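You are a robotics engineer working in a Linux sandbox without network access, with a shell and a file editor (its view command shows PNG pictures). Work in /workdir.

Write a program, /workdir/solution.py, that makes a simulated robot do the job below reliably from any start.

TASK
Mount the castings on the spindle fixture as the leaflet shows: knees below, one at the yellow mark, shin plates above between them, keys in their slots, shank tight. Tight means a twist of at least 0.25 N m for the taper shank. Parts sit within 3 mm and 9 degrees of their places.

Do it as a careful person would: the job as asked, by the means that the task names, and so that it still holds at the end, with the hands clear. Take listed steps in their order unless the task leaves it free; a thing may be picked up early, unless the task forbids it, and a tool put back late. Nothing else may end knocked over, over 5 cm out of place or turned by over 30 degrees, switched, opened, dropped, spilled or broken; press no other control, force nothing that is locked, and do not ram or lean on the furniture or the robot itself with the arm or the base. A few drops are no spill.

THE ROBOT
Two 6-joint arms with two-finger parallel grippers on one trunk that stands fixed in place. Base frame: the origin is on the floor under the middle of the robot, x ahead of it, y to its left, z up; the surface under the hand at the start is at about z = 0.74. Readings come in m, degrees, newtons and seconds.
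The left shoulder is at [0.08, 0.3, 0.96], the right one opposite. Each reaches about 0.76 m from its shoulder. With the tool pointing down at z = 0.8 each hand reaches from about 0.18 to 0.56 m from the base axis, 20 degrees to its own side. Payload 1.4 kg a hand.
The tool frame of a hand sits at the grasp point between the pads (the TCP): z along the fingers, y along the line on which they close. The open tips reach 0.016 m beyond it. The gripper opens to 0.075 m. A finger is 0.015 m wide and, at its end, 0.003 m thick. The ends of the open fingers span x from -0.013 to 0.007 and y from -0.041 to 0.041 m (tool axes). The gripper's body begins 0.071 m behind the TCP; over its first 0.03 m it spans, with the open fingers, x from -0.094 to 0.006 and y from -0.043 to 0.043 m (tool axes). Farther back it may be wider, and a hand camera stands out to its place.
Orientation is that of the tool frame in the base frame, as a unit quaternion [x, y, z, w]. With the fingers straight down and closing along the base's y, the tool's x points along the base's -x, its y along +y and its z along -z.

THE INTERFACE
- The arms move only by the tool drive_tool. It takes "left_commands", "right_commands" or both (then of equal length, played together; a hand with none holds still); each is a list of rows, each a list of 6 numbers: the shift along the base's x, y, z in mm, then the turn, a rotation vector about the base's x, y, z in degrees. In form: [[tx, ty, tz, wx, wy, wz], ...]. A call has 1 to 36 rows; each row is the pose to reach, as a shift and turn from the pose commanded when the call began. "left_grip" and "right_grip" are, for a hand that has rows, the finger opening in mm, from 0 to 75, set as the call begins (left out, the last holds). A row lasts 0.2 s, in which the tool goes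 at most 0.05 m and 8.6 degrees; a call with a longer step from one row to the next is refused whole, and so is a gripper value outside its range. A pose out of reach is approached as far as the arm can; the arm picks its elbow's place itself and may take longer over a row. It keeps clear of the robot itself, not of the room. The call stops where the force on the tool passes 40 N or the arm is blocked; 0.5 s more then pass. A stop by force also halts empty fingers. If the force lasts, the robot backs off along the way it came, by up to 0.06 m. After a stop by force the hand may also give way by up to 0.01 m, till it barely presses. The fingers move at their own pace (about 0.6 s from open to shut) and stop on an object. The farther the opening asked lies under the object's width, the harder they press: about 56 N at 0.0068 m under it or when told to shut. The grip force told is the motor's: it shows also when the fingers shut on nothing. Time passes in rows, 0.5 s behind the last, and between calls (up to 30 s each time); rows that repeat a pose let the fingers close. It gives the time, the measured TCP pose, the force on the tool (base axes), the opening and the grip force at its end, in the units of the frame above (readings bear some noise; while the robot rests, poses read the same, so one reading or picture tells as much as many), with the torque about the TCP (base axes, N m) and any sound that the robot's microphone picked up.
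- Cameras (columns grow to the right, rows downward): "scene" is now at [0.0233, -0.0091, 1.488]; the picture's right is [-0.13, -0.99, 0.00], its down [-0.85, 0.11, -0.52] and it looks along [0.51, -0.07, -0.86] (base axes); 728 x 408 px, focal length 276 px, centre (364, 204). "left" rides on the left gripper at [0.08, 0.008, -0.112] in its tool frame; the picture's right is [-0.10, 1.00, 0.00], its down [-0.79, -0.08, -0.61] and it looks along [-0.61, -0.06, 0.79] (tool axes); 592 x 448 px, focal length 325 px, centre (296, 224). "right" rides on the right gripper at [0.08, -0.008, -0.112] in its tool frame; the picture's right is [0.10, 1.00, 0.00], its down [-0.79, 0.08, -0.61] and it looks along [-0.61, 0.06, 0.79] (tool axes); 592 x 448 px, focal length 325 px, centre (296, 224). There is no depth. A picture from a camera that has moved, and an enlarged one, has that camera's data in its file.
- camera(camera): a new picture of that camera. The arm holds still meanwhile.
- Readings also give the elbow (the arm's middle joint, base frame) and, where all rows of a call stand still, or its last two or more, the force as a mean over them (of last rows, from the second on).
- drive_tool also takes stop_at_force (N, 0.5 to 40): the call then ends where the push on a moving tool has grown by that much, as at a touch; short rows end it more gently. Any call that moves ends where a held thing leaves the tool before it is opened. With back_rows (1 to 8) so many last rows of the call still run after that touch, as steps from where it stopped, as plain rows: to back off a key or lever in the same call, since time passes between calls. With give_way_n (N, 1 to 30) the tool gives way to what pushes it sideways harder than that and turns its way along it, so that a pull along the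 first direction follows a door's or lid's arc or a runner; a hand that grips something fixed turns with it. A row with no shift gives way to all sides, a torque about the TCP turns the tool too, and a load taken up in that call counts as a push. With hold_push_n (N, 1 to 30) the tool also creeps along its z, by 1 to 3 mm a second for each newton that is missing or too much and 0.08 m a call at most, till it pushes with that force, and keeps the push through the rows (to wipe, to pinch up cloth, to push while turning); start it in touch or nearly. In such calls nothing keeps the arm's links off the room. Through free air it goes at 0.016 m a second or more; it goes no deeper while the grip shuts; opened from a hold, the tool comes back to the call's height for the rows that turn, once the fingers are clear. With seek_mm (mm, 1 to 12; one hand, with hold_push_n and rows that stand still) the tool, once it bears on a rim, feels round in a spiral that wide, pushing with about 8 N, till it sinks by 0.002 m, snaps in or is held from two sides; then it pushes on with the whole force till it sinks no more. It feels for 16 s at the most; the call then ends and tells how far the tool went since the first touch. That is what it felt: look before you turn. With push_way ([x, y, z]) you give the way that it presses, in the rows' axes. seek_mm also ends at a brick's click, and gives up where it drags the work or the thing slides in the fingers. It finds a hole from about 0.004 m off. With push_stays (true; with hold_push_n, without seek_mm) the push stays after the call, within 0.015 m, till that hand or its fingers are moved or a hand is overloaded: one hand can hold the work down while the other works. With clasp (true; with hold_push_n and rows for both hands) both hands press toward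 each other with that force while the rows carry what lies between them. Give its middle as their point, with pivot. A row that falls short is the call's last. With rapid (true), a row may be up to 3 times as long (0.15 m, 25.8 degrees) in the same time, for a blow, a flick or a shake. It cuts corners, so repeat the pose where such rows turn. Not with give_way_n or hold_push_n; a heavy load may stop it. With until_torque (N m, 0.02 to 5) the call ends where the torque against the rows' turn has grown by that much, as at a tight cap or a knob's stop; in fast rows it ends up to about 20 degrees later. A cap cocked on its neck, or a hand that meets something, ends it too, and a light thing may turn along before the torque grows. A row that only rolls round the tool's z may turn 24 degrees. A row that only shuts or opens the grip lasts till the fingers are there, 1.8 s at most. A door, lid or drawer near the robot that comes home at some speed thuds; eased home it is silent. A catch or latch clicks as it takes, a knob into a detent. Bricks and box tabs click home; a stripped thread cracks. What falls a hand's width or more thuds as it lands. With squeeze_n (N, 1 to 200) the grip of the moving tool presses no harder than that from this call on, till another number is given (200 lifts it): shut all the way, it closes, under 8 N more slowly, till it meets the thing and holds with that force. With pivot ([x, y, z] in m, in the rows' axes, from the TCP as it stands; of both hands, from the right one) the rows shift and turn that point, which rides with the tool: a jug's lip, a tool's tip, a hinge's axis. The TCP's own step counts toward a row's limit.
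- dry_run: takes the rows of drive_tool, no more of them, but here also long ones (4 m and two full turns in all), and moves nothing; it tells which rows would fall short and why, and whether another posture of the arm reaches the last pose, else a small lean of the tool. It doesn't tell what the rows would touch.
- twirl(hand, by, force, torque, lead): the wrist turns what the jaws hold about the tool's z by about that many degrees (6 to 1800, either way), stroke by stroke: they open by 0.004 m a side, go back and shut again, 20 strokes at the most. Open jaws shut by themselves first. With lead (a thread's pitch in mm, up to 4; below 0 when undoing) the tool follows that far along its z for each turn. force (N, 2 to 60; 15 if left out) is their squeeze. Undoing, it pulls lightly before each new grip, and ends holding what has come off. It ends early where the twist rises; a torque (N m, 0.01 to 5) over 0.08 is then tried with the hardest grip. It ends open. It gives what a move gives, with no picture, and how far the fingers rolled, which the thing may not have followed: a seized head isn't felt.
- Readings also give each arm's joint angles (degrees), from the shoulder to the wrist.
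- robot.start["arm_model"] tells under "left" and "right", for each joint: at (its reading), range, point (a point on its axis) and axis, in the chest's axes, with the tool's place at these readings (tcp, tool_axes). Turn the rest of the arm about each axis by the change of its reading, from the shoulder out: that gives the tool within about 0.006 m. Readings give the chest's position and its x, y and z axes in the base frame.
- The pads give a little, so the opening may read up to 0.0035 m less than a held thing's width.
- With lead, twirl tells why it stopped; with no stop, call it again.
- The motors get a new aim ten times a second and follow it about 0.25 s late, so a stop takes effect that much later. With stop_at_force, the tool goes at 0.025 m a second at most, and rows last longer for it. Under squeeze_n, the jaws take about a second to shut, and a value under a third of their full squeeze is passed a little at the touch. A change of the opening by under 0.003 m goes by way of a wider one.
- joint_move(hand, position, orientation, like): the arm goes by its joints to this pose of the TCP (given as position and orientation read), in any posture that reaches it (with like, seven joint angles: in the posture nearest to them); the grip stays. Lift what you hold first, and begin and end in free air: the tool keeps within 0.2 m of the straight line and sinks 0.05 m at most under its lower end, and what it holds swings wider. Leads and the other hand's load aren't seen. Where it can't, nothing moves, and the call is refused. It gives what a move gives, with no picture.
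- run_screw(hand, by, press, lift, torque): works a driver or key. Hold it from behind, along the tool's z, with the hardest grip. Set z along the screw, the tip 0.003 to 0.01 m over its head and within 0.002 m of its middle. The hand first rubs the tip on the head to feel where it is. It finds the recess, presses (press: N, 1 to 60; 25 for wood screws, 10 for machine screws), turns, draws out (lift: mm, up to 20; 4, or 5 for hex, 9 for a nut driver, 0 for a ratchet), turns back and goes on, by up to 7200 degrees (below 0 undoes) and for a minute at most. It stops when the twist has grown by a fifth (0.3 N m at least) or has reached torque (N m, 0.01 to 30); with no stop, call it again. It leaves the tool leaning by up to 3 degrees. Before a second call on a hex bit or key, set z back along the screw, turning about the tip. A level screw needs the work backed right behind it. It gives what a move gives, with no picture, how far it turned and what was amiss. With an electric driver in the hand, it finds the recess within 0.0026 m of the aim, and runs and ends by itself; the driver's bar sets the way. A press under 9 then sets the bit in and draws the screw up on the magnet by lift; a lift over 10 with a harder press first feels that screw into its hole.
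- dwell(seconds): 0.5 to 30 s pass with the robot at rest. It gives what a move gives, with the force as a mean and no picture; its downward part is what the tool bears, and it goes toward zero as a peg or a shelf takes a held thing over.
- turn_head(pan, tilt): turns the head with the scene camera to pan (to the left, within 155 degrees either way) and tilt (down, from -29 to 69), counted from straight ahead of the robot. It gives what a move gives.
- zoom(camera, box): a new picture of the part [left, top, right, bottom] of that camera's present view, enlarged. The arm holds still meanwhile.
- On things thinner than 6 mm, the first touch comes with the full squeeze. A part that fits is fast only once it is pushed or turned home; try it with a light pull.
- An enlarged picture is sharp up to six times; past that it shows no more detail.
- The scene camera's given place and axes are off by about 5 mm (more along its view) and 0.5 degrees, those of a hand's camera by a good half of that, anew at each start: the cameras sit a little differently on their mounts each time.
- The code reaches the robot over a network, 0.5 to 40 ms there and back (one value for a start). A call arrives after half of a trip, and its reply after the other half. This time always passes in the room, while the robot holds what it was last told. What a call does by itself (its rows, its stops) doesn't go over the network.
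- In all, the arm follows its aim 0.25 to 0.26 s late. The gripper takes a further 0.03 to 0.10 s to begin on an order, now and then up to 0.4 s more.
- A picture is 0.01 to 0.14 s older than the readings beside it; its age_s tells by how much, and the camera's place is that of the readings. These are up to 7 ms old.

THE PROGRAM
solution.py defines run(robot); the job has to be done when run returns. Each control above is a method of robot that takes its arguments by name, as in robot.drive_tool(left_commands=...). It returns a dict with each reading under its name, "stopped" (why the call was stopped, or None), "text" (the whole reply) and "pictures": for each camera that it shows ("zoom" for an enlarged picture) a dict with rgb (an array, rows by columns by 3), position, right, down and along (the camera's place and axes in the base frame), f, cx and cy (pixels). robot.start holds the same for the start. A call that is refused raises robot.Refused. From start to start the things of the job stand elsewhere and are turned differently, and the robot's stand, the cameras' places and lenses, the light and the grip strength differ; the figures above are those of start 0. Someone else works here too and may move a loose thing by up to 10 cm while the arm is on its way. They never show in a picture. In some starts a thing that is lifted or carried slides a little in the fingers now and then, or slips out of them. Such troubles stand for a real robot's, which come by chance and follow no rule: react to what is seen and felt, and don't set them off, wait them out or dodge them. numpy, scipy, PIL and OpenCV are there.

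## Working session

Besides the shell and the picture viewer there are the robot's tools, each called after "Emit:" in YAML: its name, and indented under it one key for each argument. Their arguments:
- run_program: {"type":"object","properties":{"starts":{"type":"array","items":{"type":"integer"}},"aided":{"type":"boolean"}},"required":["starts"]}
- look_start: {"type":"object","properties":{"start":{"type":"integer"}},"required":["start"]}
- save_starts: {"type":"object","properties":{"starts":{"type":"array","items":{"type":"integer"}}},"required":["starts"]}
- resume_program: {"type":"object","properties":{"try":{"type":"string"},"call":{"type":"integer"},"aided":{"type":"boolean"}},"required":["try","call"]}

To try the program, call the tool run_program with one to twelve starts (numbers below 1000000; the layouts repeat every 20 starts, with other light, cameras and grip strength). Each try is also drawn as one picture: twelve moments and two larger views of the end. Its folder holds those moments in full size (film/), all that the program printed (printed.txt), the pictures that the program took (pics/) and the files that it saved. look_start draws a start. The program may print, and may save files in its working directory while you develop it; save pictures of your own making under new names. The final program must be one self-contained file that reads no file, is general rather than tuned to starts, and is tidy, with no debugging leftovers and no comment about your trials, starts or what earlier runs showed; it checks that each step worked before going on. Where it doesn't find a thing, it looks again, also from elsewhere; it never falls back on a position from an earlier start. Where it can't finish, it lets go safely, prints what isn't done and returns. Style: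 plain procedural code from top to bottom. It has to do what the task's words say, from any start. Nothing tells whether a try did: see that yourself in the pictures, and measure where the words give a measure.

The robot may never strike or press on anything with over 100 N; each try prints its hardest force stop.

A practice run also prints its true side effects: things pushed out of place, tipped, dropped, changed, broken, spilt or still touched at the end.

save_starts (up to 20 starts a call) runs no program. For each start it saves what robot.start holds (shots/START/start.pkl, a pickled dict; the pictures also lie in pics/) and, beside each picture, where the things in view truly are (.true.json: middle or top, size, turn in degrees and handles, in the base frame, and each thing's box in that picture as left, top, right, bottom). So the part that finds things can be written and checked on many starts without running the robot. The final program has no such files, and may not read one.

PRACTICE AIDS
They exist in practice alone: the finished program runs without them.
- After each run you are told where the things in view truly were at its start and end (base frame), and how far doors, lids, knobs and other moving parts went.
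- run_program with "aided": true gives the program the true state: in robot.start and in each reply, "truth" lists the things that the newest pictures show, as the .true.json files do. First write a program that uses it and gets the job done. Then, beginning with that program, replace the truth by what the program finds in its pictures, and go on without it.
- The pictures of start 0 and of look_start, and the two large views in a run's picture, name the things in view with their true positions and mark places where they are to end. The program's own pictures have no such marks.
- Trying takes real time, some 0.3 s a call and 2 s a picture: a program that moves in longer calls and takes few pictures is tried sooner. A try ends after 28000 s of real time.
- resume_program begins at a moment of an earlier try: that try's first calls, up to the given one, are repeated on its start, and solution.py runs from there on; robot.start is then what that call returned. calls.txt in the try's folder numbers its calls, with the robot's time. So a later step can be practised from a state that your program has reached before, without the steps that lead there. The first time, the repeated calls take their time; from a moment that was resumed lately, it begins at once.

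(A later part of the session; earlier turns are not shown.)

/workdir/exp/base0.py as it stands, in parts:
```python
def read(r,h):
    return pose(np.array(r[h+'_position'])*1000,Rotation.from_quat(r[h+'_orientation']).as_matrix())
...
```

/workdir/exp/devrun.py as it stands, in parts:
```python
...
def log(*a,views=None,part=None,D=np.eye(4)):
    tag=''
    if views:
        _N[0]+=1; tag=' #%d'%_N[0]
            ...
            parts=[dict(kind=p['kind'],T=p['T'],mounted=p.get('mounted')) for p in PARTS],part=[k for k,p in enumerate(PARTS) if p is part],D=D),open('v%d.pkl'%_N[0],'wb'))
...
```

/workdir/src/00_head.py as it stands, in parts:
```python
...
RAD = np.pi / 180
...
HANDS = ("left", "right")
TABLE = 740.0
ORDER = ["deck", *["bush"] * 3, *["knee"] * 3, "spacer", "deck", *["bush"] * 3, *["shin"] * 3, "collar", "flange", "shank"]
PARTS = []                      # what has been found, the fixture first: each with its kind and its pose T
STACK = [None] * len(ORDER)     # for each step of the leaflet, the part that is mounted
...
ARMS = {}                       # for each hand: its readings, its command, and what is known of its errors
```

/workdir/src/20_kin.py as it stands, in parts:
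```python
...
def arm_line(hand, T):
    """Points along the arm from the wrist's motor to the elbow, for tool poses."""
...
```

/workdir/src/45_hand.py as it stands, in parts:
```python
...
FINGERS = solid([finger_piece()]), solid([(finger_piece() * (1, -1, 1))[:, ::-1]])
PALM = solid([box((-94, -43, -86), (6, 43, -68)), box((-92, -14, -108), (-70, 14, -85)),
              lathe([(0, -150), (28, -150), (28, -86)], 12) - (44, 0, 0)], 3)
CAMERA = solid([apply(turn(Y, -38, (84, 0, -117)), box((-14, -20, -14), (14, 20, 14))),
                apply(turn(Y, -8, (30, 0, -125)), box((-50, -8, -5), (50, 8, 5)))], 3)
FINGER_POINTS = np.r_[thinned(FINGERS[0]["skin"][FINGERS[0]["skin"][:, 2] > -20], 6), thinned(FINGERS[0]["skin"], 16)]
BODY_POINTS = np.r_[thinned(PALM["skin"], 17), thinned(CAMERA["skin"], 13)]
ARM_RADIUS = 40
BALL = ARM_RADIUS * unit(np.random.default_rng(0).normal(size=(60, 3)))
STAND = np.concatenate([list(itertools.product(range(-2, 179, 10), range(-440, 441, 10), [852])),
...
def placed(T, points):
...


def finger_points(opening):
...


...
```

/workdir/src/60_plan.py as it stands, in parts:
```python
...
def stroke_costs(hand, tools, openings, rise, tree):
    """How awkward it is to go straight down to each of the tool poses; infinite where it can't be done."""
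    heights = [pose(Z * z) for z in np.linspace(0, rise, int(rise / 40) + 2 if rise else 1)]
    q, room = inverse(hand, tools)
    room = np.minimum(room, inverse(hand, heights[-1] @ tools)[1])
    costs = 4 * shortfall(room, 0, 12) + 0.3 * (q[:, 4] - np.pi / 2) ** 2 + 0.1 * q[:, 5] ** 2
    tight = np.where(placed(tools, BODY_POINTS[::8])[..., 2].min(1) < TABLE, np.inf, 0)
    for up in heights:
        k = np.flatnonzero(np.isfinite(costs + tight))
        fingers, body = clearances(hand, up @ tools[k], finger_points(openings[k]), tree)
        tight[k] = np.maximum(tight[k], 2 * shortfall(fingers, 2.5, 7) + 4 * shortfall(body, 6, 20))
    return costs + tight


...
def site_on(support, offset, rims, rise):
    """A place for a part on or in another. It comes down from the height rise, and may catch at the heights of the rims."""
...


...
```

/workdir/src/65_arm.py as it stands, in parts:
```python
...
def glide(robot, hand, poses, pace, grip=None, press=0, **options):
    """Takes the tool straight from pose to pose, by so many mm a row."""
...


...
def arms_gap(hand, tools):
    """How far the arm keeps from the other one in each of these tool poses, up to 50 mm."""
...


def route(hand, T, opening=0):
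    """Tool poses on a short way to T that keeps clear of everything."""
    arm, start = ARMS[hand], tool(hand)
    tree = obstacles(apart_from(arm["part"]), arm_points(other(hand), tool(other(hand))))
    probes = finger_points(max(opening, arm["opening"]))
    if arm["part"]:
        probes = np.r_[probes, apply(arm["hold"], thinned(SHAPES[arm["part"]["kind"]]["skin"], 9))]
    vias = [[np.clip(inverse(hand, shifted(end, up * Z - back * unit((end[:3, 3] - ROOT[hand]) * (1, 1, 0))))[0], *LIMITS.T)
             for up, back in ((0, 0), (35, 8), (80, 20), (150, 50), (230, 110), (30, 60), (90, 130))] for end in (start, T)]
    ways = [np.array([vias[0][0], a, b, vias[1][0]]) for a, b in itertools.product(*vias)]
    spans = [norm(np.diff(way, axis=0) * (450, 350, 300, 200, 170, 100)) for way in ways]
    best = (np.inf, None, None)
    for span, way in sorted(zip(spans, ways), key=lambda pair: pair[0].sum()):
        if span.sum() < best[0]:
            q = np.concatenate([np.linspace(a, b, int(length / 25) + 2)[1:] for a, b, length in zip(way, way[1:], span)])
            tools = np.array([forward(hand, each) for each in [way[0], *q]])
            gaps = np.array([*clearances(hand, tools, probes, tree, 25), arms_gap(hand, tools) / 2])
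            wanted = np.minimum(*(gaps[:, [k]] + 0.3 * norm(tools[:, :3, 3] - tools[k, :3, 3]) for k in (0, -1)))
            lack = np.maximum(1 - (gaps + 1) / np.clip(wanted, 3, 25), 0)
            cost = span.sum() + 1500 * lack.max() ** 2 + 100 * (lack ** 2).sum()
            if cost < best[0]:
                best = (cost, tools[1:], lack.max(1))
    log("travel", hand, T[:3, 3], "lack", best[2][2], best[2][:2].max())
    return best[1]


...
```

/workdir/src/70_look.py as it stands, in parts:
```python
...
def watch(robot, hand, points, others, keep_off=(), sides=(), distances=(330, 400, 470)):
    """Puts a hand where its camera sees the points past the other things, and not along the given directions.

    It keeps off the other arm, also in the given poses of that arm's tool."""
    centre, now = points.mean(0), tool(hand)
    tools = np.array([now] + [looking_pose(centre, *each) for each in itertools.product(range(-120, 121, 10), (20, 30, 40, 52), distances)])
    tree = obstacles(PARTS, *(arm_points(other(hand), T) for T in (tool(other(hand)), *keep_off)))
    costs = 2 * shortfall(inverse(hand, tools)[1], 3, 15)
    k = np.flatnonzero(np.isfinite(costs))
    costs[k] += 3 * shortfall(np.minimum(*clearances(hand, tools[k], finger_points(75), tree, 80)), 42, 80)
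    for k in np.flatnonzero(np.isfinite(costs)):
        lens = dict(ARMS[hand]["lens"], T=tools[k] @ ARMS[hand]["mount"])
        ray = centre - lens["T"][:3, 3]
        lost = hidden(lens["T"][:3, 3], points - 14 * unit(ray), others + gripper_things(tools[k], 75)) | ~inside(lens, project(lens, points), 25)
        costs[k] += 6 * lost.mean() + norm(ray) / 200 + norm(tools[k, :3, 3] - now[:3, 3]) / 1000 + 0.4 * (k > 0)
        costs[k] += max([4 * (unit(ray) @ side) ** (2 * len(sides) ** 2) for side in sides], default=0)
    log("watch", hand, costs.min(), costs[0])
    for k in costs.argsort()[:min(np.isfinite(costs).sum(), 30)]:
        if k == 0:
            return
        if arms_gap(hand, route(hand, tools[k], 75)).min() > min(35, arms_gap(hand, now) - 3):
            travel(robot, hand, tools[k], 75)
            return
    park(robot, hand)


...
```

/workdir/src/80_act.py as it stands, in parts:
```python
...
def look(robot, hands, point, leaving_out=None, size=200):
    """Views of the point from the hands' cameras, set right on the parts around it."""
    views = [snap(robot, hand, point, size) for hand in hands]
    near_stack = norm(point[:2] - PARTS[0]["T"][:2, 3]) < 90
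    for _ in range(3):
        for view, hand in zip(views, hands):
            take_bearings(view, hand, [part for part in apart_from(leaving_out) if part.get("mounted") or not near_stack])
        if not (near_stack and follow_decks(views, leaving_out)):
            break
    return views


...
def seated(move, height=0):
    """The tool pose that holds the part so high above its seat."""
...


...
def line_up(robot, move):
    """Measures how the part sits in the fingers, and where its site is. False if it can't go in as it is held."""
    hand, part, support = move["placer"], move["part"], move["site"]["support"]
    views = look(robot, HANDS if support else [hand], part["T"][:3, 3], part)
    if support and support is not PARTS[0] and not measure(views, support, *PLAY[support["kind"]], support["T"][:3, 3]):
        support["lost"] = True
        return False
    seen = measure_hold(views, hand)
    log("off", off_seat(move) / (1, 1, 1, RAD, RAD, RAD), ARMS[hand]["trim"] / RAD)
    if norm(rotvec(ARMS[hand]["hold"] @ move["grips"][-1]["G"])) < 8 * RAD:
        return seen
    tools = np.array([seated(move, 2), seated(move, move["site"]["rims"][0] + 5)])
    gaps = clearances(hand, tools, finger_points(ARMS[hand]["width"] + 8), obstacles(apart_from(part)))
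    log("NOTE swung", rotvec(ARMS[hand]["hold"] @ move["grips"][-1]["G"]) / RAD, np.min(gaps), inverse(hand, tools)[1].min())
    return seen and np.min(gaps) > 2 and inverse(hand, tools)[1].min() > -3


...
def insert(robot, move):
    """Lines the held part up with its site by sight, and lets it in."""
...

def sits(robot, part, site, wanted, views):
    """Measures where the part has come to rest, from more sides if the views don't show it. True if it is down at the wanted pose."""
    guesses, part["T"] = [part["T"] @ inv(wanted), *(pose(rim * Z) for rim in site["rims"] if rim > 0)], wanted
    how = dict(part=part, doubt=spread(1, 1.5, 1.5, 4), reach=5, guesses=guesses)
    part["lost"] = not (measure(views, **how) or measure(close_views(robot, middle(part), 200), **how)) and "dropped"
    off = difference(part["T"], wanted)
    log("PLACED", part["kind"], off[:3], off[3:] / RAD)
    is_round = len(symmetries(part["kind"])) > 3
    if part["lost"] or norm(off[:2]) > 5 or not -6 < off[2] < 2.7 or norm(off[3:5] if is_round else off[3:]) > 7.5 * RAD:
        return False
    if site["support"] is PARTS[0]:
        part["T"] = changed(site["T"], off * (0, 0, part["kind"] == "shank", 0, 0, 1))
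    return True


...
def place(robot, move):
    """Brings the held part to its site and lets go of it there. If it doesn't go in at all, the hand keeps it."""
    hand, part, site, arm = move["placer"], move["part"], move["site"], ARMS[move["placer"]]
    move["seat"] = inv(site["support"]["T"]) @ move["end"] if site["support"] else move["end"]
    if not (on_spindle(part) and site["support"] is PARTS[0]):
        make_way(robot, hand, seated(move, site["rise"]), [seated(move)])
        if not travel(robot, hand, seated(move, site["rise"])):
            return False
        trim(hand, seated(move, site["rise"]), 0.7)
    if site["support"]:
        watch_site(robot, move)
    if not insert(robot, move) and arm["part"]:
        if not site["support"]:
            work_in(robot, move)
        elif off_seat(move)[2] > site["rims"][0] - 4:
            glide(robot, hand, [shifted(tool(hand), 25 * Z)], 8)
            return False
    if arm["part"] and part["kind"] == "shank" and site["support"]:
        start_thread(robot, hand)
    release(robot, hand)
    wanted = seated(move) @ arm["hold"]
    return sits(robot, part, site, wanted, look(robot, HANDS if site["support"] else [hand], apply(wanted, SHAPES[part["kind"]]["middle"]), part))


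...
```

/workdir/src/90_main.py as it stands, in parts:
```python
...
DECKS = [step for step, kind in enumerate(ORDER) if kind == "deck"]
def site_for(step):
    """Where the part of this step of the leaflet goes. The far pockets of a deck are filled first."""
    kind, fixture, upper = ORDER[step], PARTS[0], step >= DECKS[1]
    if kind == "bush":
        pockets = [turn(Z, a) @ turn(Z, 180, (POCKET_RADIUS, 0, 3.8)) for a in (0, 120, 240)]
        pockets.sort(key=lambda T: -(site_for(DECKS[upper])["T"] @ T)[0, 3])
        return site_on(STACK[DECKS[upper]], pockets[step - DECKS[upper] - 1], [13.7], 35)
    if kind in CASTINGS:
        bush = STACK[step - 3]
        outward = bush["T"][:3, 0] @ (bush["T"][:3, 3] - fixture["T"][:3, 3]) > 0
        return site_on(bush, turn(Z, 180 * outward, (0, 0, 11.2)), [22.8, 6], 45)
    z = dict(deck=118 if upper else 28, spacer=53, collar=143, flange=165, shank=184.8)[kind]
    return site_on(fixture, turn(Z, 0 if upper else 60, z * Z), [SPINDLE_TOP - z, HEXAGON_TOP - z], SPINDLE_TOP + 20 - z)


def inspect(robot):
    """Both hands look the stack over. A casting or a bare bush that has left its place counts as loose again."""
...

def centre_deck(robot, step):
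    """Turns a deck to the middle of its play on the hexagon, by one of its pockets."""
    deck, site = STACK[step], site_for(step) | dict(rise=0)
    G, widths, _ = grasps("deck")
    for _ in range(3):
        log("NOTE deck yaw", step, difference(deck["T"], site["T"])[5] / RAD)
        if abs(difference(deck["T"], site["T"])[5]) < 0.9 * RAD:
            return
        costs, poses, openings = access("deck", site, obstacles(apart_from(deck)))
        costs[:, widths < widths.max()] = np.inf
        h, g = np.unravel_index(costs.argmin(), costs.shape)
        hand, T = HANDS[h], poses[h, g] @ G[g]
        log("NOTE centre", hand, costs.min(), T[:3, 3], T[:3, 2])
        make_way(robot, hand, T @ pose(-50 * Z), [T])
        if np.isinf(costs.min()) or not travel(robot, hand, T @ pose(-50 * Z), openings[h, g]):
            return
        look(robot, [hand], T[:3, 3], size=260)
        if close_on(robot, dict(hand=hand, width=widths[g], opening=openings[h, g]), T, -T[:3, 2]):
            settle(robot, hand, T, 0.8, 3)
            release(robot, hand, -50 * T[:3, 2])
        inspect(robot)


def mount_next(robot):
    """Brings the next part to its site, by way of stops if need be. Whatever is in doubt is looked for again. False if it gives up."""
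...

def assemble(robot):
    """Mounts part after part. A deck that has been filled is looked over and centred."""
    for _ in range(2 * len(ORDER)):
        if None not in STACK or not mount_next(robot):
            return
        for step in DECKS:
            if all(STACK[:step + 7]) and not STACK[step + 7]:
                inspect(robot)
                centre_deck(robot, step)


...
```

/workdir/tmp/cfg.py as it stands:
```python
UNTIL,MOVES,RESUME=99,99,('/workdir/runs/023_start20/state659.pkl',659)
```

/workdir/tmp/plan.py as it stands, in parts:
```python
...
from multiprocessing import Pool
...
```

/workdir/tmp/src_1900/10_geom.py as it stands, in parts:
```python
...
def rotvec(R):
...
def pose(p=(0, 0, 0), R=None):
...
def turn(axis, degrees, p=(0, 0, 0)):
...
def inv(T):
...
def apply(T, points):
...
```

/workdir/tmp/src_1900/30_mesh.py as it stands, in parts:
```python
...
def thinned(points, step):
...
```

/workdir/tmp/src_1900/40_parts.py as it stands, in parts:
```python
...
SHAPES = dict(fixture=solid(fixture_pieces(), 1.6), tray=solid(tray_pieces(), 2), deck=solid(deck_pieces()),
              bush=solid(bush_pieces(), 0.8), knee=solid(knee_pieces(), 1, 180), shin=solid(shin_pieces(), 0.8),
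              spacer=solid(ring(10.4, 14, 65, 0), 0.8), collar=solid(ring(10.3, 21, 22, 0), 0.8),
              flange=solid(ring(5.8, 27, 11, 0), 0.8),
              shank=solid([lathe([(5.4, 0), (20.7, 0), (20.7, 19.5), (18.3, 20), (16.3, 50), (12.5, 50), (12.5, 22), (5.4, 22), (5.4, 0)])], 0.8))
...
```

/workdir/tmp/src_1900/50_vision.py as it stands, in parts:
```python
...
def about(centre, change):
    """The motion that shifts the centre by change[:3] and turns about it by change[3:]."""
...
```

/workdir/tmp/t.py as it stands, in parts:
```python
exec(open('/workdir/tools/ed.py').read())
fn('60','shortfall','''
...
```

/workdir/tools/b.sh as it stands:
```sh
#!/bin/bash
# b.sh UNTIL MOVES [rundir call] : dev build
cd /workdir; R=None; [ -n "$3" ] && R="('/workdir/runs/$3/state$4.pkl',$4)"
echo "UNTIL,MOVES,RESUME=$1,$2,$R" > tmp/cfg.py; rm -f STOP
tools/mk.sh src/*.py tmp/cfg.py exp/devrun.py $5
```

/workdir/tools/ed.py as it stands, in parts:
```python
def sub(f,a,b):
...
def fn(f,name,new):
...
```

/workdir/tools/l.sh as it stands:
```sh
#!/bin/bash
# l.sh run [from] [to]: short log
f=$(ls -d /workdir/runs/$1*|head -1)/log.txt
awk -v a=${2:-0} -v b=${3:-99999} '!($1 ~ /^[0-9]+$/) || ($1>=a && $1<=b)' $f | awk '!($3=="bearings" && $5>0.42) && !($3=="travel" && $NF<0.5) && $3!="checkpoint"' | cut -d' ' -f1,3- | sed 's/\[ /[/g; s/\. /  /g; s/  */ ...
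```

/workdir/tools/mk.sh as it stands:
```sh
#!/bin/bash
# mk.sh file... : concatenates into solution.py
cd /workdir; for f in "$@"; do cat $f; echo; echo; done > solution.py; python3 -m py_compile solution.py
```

```bash
cd /workdir && cat > tmp/e.py <<'E'
exec(open('/workdir/tools/ed.py').read())
sub('45','''ARM_RADIUS = 40
''','''FINGER_PROBES = FINGER_POINTS, thinned(FINGERS[0]["skin"], 4.5)
BODY_PROBES = BODY_POINTS, thinned(np.r_[PALM["skin"], CAMERA["skin"]], 7)
ARM_RADIUS = 40
''')
fn('45','gap','''
def gap(poses, probes, tree, most):
    """How far a body keeps from the obstacles and the table in each pose. Where it comes close, its finer probes are used."""
    gaps, close = np.zeros(len(poses)), np.ones(len(poses), bool)
    for points in probes:
        at = placed(poses[close], points)
        gaps[close] = np.minimum(tree.query(at, distance_upper_bound=most)[0].min(-1), at[..., 2].min(-1) - TABLE + 4).clip(max=most)
        close, most = (gaps > 1.5) & (gaps < 13), 13
    return gaps
''')
fn('45','clearances','''
def clearances(hand, tools, opening, tree, most=20):
    """The gaps that the fingers and the rest of the arm keep, for tool poses."""
    fingers = np.array([tools, tools * (1, -1, 1, 1)])
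    fingers[..., 3] += fingers[..., 1] * np.reshape(opening, (-1, 1)) / 2
    line = arm_line(hand, tools)
    arm = np.minimum(tree.query(line, distance_upper_bound=ARM_RADIUS + most)[0], line[..., 2] - TABLE + 4).min(-1) - ARM_RADIUS
    return np.minimum(*(gap(T, FINGER_PROBES, tree, most) for T in fingers)), np.minimum(gap(tools, BODY_PROBES, tree, most), arm)
''')
sub('60','up @ tools[k], finger_points(openings[k]), tree','up @ tools[k], openings[k], tree')
sub('70','tools[k], finger_points(75), tree','tools[k], 75, tree')
sub('80','tools, finger_points(ARMS[hand]["width"] + 8), obst','tools, ARMS[hand]["width"] + 8, obst')
sub('65','''    probes = finger_points(max(opening, arm["opening"]))
    if arm["part"]:
        probes = np.r_[probes, apply(arm["hold"], thinned(SHAPES[arm["part"]["kind"]]["skin"], 9))]
''','''    load = apply(arm["hold"], thinned(SHAPES[arm["part"]["kind"]]["skin"], 9)) if arm["part"] else np.zeros((1, 3))
''')
sub('65','''[*clearances(hand, tools, probes, tree, 25), arms_gap(hand, tools) / 2])''','''[*clearances(hand, tools, max(opening, arm["opening"]), tree, 25), gap(tools, [load], tree, 25), arms_gap(hand, tools) / 2])''')
sub('65','best[2][2], best[2][:2].max()','best[2][3], best[2][:3].max()')
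fn('90','centre_deck','')
fn('90','assemble','''
def assemble(robot):
    """Mounts part after part, and looks the stack over whenever a deck has been filled."""
    for _ in range(2 * len(ORDER)):
        if all(STACK) or not mount_next(robot):
            return
        if any(all(STACK[:step + 7]) and not STACK[step + 7] for step in DECKS):
            inspect(robot)
''')
sub('90','''        for step in DECKS:
            centre_deck(robot, step)
''','')
sub('90','''        return site_on(bush, turn(Z, 180 * outward, (0, 0, 11.2)), [22.8, 6], 45)''','''        return site_on(bush, turn(Z, 180 * outward, (0, 0, 11.2)), [22.8, 6], 45) | dict(deck=STACK[DECKS[upper]])''')
sub('80','''def sits(''','''def centre_deck(robot, move):
    """With the casting that it still holds in its bush, the hand turns the deck to the middle of its play on the hexagon."""
    hand, deck, push = move["placer"], move["site"]["deck"], 0
    for _ in range(5):
        look(robot, HANDS, move["part"]["T"][:3, 3], move["part"])
        off = (rotvec(deck["T"] @ inv(PARTS[0]["T"]))[2] / RAD + 30) % 60 - 30
        log("NOTE deck yaw", off, push)
        if abs(off) < 1 or not ARMS[hand]["part"]:
            break
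        push = np.clip((push if push * off < 0 else -np.sign(off)) - off, -6, 6)
        glide(robot, hand, [about(deck["T"][:3, 3], np.r_[0, 0, 0, 0, 0, push * RAD]) @ seated(move, 1)], 2)
    if push:
        glide(robot, hand, [seated(move)], 2)


def sits(''')
sub('80','''    if not insert(robot, move) and arm["part"]:
        if not site["support"]:''','''    if insert(robot, move):
        if "deck" in site and sum(bool(each) for each, kind in zip(STACK, ORDER) if kind == part["kind"]) == 2:
            centre_deck(robot, move)
    elif arm["part"]:
        if not site["support"]:''')
E
python3 tmp/e.py;  timeout 550 python3 tmp/plan.py 0 2 3 7 8 13 15 16
```

```text
0: | 0dec r 7.3 w18 tilt15>15 table | 4kne l 5.4 w51 tilt35>35 bush | 5kne l 4.6 w51 tilt30>30 bush | 6kne l>r 8.1 w10 tilt21>45 goal | 9bus r 3.9 w24 tilt40>40 goal | 12shi l 3.3 w37 tilt30>30 bush (78s)
2: | 4kne l 4.4 w51 tilt40>40 bush | 5kne r 5.7 w51 tilt60>60 bush | 6kne l 15.1 w51 tilt37>40 tray | 6kne l 4.9 w48 tilt45>45 goal | 11bus l 23.3 w19 tilt58>58 goal | 12shi l 3.7 w59 tilt58>58 bush (59s)
3: | 1bus l 6.5 w19 tilt35>35 table | 4kne l 7.6 w51 tilt30>30 bush | 4kne r 4.4 w51 tilt35>35 bush | 5kne l 3.2 w48 tilt30>30 goal | 11bus l 5.3 w19 tilt50>50 goal | 12shi l 3.2 w37 tilt20>20 bush (88s)
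7: | 4kne l 7.3 w48 tilt35>35 tray | 5kne l 4.8 w51 tilt45>45 bush (72s)
8: | 4kne l 5.5 w48 tilt5>5 bush | 10bus r 7.5 w19 tilt58>58 goal | 11bus l 12.9 w24 tilt45>45 goal (67s)
13: | 4kne l 4.5 w51 tilt35>35 bush | 5kne l 8.3 w51 tilt30>30 bush | 5kne l 4.1 w48 tilt70>70 goal | 6kne l>r 8.2 w10 tilt22>45 goal | 7spa r 5.0 w28 tilt58>58 goal | 12shi l 3.3 w37 tilt20>20 bush (87s)
15: | 4kne l 7.9 w51 tilt30>30 bush | 4kne r 4.7 w51 tilt35>35 bush | 5kne l 4.4 w51 tilt35>35 bush | 6kne l 31.3 w51 tilt51>10 bush | 12shi l 3.4 w37 tilt20>20 bush (92s)
16: | 4kne l 7.6 w51 tilt30>30 bush | 4kne r 4.6 w51 tilt35>35 bush | 5kne l 4.4 w51 tilt35>35 bush NONE knee (65s)
```

```bash
cd /workdir && tools/b.sh 99 99 "" ""; python3 -c "import solution"
```

```text
(no output)
```

Emit:
run_program:
  starts: [32,34,38,39]
  aided: true

```text
start 32: the program ran to its end; ended at 1393 s after 723 calls; force stops 0; side effects: none; picture: runs/025_start32/film.png
truly, at the start (base frame, m): star deck middle [0.532, -0.125, 0.752], turned -113.0 degrees; socket bush middle [0.385, 0.319, 0.757], turned 119.0 degrees; small knee casting middle [0.581, 0.459, 0.781], turned -96.0 degrees; socket bush middle [0.642, 0.078, 0.757], turned -65.0 degrees; small knee casting middle [0.585, 0.374, 0.781], turned -88.0 degrees; socket bush middle [0.332, 0.249, 0.757], turned -3.0 degrees; small knee casting middle [0.589, 0.288, 0.781], turned -80.0 degrees; star deck middle [0.502, -0.427, 0.752], turned -13.0 degrees; socket bush middle [0.321, 0.443, 0.757], turned 0.0 degrees; small shin plate middle [0.501, 0.455, 0.77], turned -96.0 degrees; socket bush middle [0.401, -0.044, 0.757], turned -160.0 degrees; small shin plate middle [0.487, 0.379, 0.77], turned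 16.0 degrees; socket bush middle [0.336, 0.12, 0.757], turned 161.0 degrees; small shin plate middle [0.508, 0.285, 0.77], turned -80.0 degrees; spacer tube middle [0.597, 0.112, 0.772], turned 68.0 degrees; collar middle [0.37, -0.398, 0.751], turned -97.0 degrees
truly, at the end (base frame, m): star deck middle [0.484, 0.05, 0.782], turned -90.0 degrees; socket bush middle [0.567, 0.05, 0.881], turned 91.0 degrees; small knee casting middle [0.429, 0.049, 0.819], turned -91.0 degrees; socket bush middle [0.464, 0.108, 0.881], turned 31.0 degrees; small knee casting middle [0.533, -0.01, 0.819], turned 30.0 degrees; socket bush middle [0.43, 0.05, 0.791], turned -90.0 degrees; small knee casting middle [0.533, 0.11, 0.819], turned 150.0 degrees; star deck middle [0.511, 0.05, 0.872], turned 91.0 degrees; socket bush middle [0.465, -0.009, 0.881], turned -29.0 degrees; small shin plate middle [0.463, 0.11, 0.898], turned -147.0 degrees; socket bush middle [0.532, -0.009, 0.791], turned -150.0 degrees; small shin plate middle [0.568, 0.05, 0.898], turned 89.0 degrees; socket bush middle [0.532, 0.109, 0.791], turned 150.0 degrees; small shin plate middle [0.464, -0.01, 0.898], turned -29.0 degrees; spacer tube middle [0.499, 0.05, 0.827], turned 36.0 degrees; collar middle [0.498, 0.051, 0.896], turned -31.0 degrees
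stack 18

start 34: the program ran to its end; ended at 1214 s after 660 calls; force stops 0; side effects: none; picture: runs/025_start34/film.png
truly, at the start (base frame, m): star deck middle [0.575, -0.132, 0.752], turned -104.0 degrees; socket bush middle [0.317, 0.277, 0.757], turned 36.0 degrees; socket bush middle [0.384, 0.462, 0.757], turned 16.0 degrees; small knee casting middle [0.611, 0.326, 0.781], turned -73.0 degrees; socket bush middle [0.389, 0.161, 0.757], turned -51.0 degrees; small knee casting middle [0.638, 0.245, 0.781], turned -65.0 degrees; star deck middle [0.592, -0.418, 0.752], turned -149.0 degrees; socket bush middle [0.508, 0.132, 0.757], turned -161.0 degrees; small shin plate middle [0.508, 0.382, 0.77], turned -81.0 degrees; socket bush middle [0.331, 0.397, 0.757], turned 64.0 degrees; small shin plate middle [0.535, 0.301, 0.77], turned -73.0 degrees; socket bush middle [0.311, 0.081, 0.757], turned 67.0 degrees; small shin plate middle [0.561, 0.22, 0.77], turned -65.0 degrees; spacer tube middle [0.27, -0.143, 0.772], turned -57.0 degrees; collar middle [0.373, -0.263, 0.751], turned 14.0 degrees; rack flange middle [0.332, -0.022, 0.745], turned -119.0 degrees
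truly, at the end (base frame, m): star deck middle [0.484, 0.0, 0.782], turned -91.0 degrees; socket bush middle [0.463, 0.059, 0.881], turned 30.0 degrees; small knee casting middle [0.533, 0.06, 0.819], turned 149.0 degrees; socket bush middle [0.532, 0.059, 0.791], turned -31.0 degrees; small knee casting middle [0.532, -0.061, 0.819], turned 29.0 degrees; socket bush middle [0.43, 0.001, 0.791], turned -90.0 degrees; small knee casting middle [0.429, 0.001, 0.819], turned -90.0 degrees; star deck middle [0.491, -0.012, 0.872], turned -30.0 degrees; socket bush middle [0.566, 0.001, 0.881], turned -90.0 degrees; small shin plate middle [0.568, 0.001, 0.898], turned 91.0 degrees; socket bush middle [0.465, -0.059, 0.881], turned -30.0 degrees; small shin plate middle [0.462, 0.06, 0.898], turned -150.0 degrees; socket bush middle [0.531, -0.06, 0.791], turned 29.0 degrees; small shin plate middle [0.465, -0.06, 0.898], turned -29.0 degrees; spacer tube middle [0.498, -0.001, 0.827], turned -10.0 degrees; collar middle [0.498, 0.0, 0.896], turned 14.0 degrees
stack 18

start 38: the program ran to its end; ended at 1444 s after 781 calls; force stops 0; side effects: none; picture: runs/025_start38/film.png
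truly, at the start (base frame, m): star deck middle [0.6, -0.314, 0.752], turned 54.0 degrees; socket bush middle [0.338, 0.112, 0.757], turned -170.0 degrees; small knee casting middle [0.642, 0.276, 0.781], turned -98.0 degrees; socket bush middle [0.316, 0.292, 0.757], turned 97.0 degrees; small knee casting middle [0.644, 0.19, 0.781], turned -90.0 degrees; socket bush middle [0.518, 0.021, 0.757], turned -5.0 degrees; small knee casting middle [0.646, 0.105, 0.781], turned -82.0 degrees; star deck middle [0.61, -0.531, 0.752], turned 93.0 degrees; socket bush middle [0.366, 0.255, 0.757], turned 61.0 degrees; small shin plate middle [0.547, 0.266, 0.77], turned -33.0 degrees; socket bush middle [0.354, -0.076, 0.757], turned -65.0 degrees; small shin plate middle [0.564, 0.188, 0.77], turned -90.0 degrees; socket bush middle [0.434, 0.064, 0.757], turned -151.0 degrees; small shin plate middle [0.566, 0.103, 0.77], turned -82.0 degrees; spacer tube middle [0.398, -0.254, 0.772], turned -76.0 degrees; collar middle [0.448, -0.45, 0.751], turned 149.0 degrees
truly, at the end (base frame, m): star deck middle [0.505, -0.112, 0.782], turned 31.0 degrees; socket bush middle [0.532, -0.159, 0.791], turned -149.0 degrees; small knee casting middle [0.532, -0.039, 0.819], turned 151.0 degrees; socket bush middle [0.465, -0.16, 0.881], turned -30.0 degrees; small knee casting middle [0.429, -0.101, 0.819], turned -90.0 degrees; socket bush middle [0.531, -0.04, 0.791], turned -29.0 degrees; small knee casting middle [0.533, -0.16, 0.819], turned 32.0 degrees; star deck middle [0.491, -0.089, 0.872], turned -150.0 degrees; socket bush middle [0.464, -0.041, 0.881], turned 30.0 degrees; small shin plate middle [0.464, -0.161, 0.898], turned -31.0 degrees; socket bush middle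 [0.43, -0.101, 0.791], turned -89.0 degrees; small shin plate middle [0.568, -0.099, 0.898], turned 91.0 degrees; socket bush middle [0.566, -0.099, 0.881], turned -89.0 degrees; small shin plate middle [0.464, -0.04, 0.898], turned -150.0 degrees; spacer tube middle [0.498, -0.101, 0.827], turned -56.0 degrees; collar middle [0.498, -0.1, 0.896], turned -165.0 degrees
stack 18

start 39: the program ran to its end; ended at 1101 s after 614 calls; force stops 0; side effects: none; picture: runs/025_start39/film.png
truly, at the start (base frame, m): star deck middle [0.536, -0.311, 0.752], turned -93.0 degrees; socket bush middle [0.375, 0.026, 0.757], turned -150.0 degrees; small knee casting middle [0.578, 0.259, 0.781], turned -101.0 degrees; socket bush middle [0.33, -0.122, 0.757], turned -5.0 degrees; small knee casting middle [0.576, 0.174, 0.781], turned -93.0 degrees; socket bush middle [0.398, -0.055, 0.757], turned -133.0 degrees; small knee casting middle [0.573, 0.089, 0.781], turned -85.0 degrees; star deck middle [0.578, -0.55, 0.752], turned 115.0 degrees; socket bush middle [0.411, 0.176, 0.757], turned 79.0 degrees; small shin plate middle [0.488, 0.275, 0.77], turned 60.0 degrees; socket bush middle [0.396, 0.366, 0.757], turned -32.0 degrees; small shin plate middle [0.495, 0.176, 0.77], turned -93.0 degrees; socket bush middle [0.336, -0.025, 0.757], turned -160.0 degrees; small shin plate middle [0.493, 0.091, 0.77], turned -85.0 degrees; spacer tube middle [0.653, -0.157, 0.772], turned 132.0 degrees; collar middle [0.406, -0.357, 0.751], turned 130.0 degrees
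truly, at the end (base frame, m): star deck middle [0.485, -0.1, 0.782], turned -90.0 degrees; socket bush middle [0.533, -0.159, 0.791], turned -150.0 degrees; small knee casting middle [0.532, -0.039, 0.819], turned 150.0 degrees; socket bush middle [0.566, -0.1, 0.881], turned -90.0 degrees; small knee casting middle [0.429, -0.1, 0.819], turned -90.0 degrees; socket bush middle [0.532, -0.041, 0.791], turned 150.0 degrees; small knee casting middle [0.534, -0.16, 0.819], turned 31.0 degrees; star deck middle [0.491, -0.088, 0.872], turned -150.0 degrees; socket bush middle [0.43, -0.1, 0.791], turned 90.0 degrees; small shin plate middle [0.568, -0.099, 0.898], turned 92.0 degrees; socket bush middle [0.464, -0.159, 0.881], turned -30.0 degrees; small shin plate middle [0.464, -0.04, 0.898], turned -148.0 degrees; socket bush middle [0.465, -0.041, 0.881], turned -150.0 degrees; small shin plate middle [0.464, -0.161, 0.898], turned -31.0 degrees; spacer tube middle [0.499, -0.099, 0.827], turned 108.0 degrees; collar middle [0.499, -0.1, 0.896], turned 175.0 degrees
stack 18
```

```bash
cd /workdir; cp -r src tmp/src_025
cat > tools/s.sh <<'E'
#!/bin/bash
# s.sh run: only the remarkable lines
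for d in /workdir/runs/$1*; do echo -n "== $(basename $d)"
awk '$3=="MOVE"{printf "\n%s M%s %s %s %s %s;",$1,$4,$5,$6,$7,$8; next}
$3=="PLACED"{printf " P"; next} $3=="eased"{printf " e"; next} $3=="down"{printf "d"; next} $3=="settled"{printf " "; next}
$4=="deck" && $5=="yaw"{printf " y%.1f",$6; next} $3=="height"{printf " %.1f",$4; next} $3=="survey" && $4=="[]"{next} $4=="wound"{printf " W%s",$7; next} /torque grew/{next}
($3=="bearings" && $5<0.3 && $5>0)||($3=="travel" && ($NF>0.7 || $(NF-1)>0.4))||($3=="measure" && $5<0.42){printf " [%s %s %s %s %s %s]",$1,$3,$4,$5,$(NF-1),$NF; next}
$3=="watch" && $5=="inf"{printf " [%s nowatch]",$1; next}
$3=="!!"||$3=="survey"||$3=="END"||$3=="NOTE"||!($1 ~ /^[0-9]+$/){printf " {%s}",substr($0,1,130)}' $d/log.txt | sed 's/ P P P P P P/ 6P/; s/ P P P P/ P 3P/' | grep -vE "; *d+( ed*)? P$"; done
E
tools/s.sh 025
```

```text
== 025_start32
23 M0 deck l goal 2.67; dddd edddddd ed e P
224 M6 knee l goal 0.1; {230 452 !! drive_tool stopped in row 7 (left hand): the held thing left the tool; the commanded pose i []} {230 452 NOTE failed} P P P {242 469 survey [('knee', 1)] #39} {251 481 NOTE hunt knee [563.5 563. 773. ] 0.61 [588.8 586.8 773.8] -0.95 #40}
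251 M6 knee l>r goal 8.54; ddd y-0.0 P 3P
296 M7 spacer l stop 7.13; [298 measure spacer 0.36 -3.7] #53] {298 595 NOTE failed}
503 M14 shin l goal 0.08; {510 965 !! drive_tool stopped in row 12 (left hand): the held thing left the tool; the commanded pose ['heard: thud']} {510 965 NOTE failed} 6P {522 981 survey [('shin', 1)] #93} {531 996 NOTE hunt shin [541.5 308.5 762. ] 0.7 [549.1 307.8 770.5] -1.0 #94}
531 M14 shin l>r goal 8.38; dddd e y-0.0 6P P
622 M17 shank l goal 0.0; dd ed e P {652 1231 NOTE stroke left 30 50.0 -0.77} 181.3 180.7 180.0 179.4 178.6 178.0 177.3 176.7 176.1 W0.63] 176.6 W0.51] 176.1 6P {723 1393 END 18 real 2138.67 cpu 220.74}
== 025_start34
103 M3 bush l goal 0.28; [105 measure bush 0.04 7.3] #14] {105 202 NOTE failed}
232 M6 knee l goal 0.16; dd y-0.2 P 3P
345 M10 bush r goal 0.3; [345 travel right [311.4 1.05 1.13] d e P
464 M14 shin l goal 0.19; d ed y2.7 y1.7 y-0.1 6P P
547 M17 shank l goal 0.0; dd e P {572 1027 NOTE stroke left 29 57.5 -0.84} 181.2 180.4 179.8 179.2 178.5 177.9 177.2 176.6 176.1 W0.48] 175.7 176.0 W0.37] 176.2 W0.16] 176.6 6P {660 1214 END 18 real 1935.94 cpu 143.83}
== 025_start38 [13 bearings left 0.1 reach 23.64] [13 bearings left 0.09 reach 27.45]
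23 M0 deck r goal 2.25; [25 bearings right 0.12 reach 16.75] [25 measure deck 0.13 0.3] #2] {25 55 NOTE failed}
115 M3 bush r goal 0.26; [126 bearings left 0.28 reach 8.16] d ed ed P
218 M5 knee r goal 2.3; [231 bearings left 0.28 reach 6.99] [231 measure bush 0.24 0.9] #34] {232 424 NOTE aside True 0.94} [238 bearings left 0.24 reach 7.21] [238 measure bush 0.38 1.1] #35] {239 445 NOTE aside False 0.0}d [248 measure knee 0.05 2.1] #37] [258 measure knee 0.03 -4.2] #38] P {258 480 NOTE failed} P P P {270 499 survey [('knee', 1)] #42} {279 515 NOTE hunt knee [376.4 250. 773. ] 0.62 [386.6 257.3 770.6] -0.74 #43}
320 M6 knee l>r goal 8.14; dddd y-2.1 y-2.0 y-1.3 y-0.3 P 3P P
383 M4 knee r goal 3.21; ddd y0.6 P 3P
610 M14 shin l goal 1.13; {621 1118 NOTE swung [ 3. 0.7 -10.9] 8.6 20.87} dd y-1.6 y0.5 6P P
683 M17 shank l goal 0.0; d ed ed ed e P {714 1273 NOTE stroke right 31 40.0 -0.64} 182.3 181.7 180.9 180.2 179.5 178.8 178.1 177.5 176.9 W0.42] 176.8 W0.2] 176.9 6P {781 1444 END 18 real 2167.4 cpu 156.74}
== 025_start39
23 M0 deck r goal 1.7; ddddddddd ed ed e P
211 M6 knee l goal 0.14; dd y0.3 P 3P
352 M11 bush l goal 0.49; d ed e P
382 M12 shin l goal 2.54; d ed ed P {406 725 NOTE failed}
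450 M14 shin r goal 0.21; ddd y-1.1 y-0.3 6P P
525 M17 shank r goal 0.01; dd e P {551 950 NOTE stroke right 31 50.0 -0.77} 181.6 180.7 180.2 179.4 178.7 177.8 177.3 176.7 W0.77] 176.5 W0.47] 176.6 6P {614 1101 END 18 real 1762.29 cpu 100.83}
```

```bash
cd /workdir && awk '$1<=26' runs/025_start38/log.txt | grep -v travel | cut -c1-130; tools/l.sh 025_start38 218 240;  tools/l.sh 025_start38 370 390 | grep -v watch
```

```text
0 0 mount left 0.66 [-4.4 4.2 2.5]
0 0 mount right 0.66 [-2.2 -0. 3.4]
9 8 survey [] #1
11 26 bearings left 0.71 [ 14.4 -18.3 25.5] [-2.9 -3.1 1.2] reach 122.32
11 26 bearings left 0.61 [ 0.5 -1.4 -1.8] [ 0.3 -0.2 0. ] reach 142.6
13 30 bearings left 0.1 [10.4 -7.2 12.3] [-1. -0.7 0.3] reach 23.64
13 30 bearings left 0.09 [ 9.7 16.8 -3.5] [ 1.3 -0.7 0.5] reach 27.45
15 31 bearings left 0.63 [ -9.5 12.6 -12.8] [0.4 0.2 0.4] reach 43.68
18 42 bearings right 0.74 [ 5.4 12.9 3.3] [-0. -2.7 2.1] reach 122.26
18 42 bearings right 0.61 [ 1.4 -0.6 -1.4] [-0.5 0.1 -0.2] reach 133.14
20 44 bearings right 0.69 [0.1 1.2 2.4] [ 0.8 -0.2 -0.1] reach 21.73
20 44 bearings right 0.67 [ 1.1 0.2 -1.9] [-0.2 -0. -0.1] reach 24.3
22 46 bearings right 0.61 [ 0.8 -1.7 1.2] [-0.2 -0.3 -0.1] reach 15.4
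23 50 checkpoint
23 50 MOVE 0 deck r goal 2.25 17.8 [ 613.7 -541.9 751.1] tilt 45.0
25 55 bearings right 0.12 [5.9 2.1 8.9] [-0.1 -2.3 0. ] reach 16.75
25 55 measure deck 0.13 [ 4.8 -0.2 3.9] [ 0.4 -0.4 0.3] #2
25 55 NOTE failed
25 55 checkpoint
218 measure knee 0.58 [1.8 3.3 0.4] [-6.1 -0.2 0.9] #32
218 PLACED knee [1.9 -0.3 0.6] [-6.1 -0.2 0.9]
218 MOVE 5 knee r goal 2.3 50.6 [435.4 -100.2 822.5] tilt 15.43
221 measure knee 0.6 [-0.8 -0.4 0.8] [-0.2 1.2 -0.6] #33
223 pick off [-0.7 -0.8 -0.5]
224 width 50.6 50.6 [-0.4 -0.6 -0.6]
225 lifted knee [-0.5 -0.1 -2.2] [0.1 -0.1 -0.1 -0 0.2 0.3]
226 watch left 5.57 12.99
231 bearings left 0.28 [1.3 -3.9 3.1] [-0.8 -0.4 0.2] reach 6.99
231 measure bush 0.24 [-0.3 -1.9 0.8] [-0 -0.1 0.9] #34
232 NOTE aside True 0.94
234 watch left 2.91 9.89
238 bearings left 0.24 [0.5 -3.6 1.7] [-0.4 -0.2 -0.2] reach 7.21
238 measure bush 0.38 [-0.4 -1.5 1.1] [-0.2 0.3 1.1] #35
239 NOTE aside False 0.0
372 deck 0.5 0.35 0.0
372 measure knee 0.62 [-0.9 -1.9 1.5] [-0.6 -2.9 -0.3] #60
372 PLACED knee [0.8 -2.2 1.5] [-0.6 -2.9 -0.3]
375 measure knee 0.61 [-0.9 -1.1 1.3] [-0.4 -3 -0.9] #61
375 PLACED knee [0.8 -1.3 1.4] [-0.4 -3 -0.9]
375 measure knee 0.58 [0.8 -0.5 0.7] [1.2 0.5 -1.2] #62
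375 PLACED knee [0.5 0.2 0.7] [1.2 0.5 -1.2]
375 measure knee 0.49 [1.7 1.9 2.7] [4 -1.2 -2 ] #63
375 PLACED knee [2.4 4.1 2.8] [4 -1.2 -2 ]
375 measure bush 0.49 [-0.4 1.9 1.8] [-0.9 -1.9 -2.2] #64
375 PLACED bush [0.1 1.7 1.8] [-0.9 -1.9 -2.2]
383 survey [] #65
383 MOVE 4 knee r goal 3.21 50.6 [538.1 -46 818.5] tilt 25.25
385 measure knee 0.59 [-1 0.3 1.5] [-0.2 1.2 3.4] #66
387 pick off [0.8 -0.4 0.2]
388 width 50.3 50.6 [0.8 -0.6 0.5]
389 lifted knee [-1.1 -2.9 -1.1] [-0.1 -0.1 -0.5 0.4 0.4 0.3]
```

```bash
cd /workdir && timeout 100 python3 tools/v.py 025_start38 2,34
```

```text
(no output)
```

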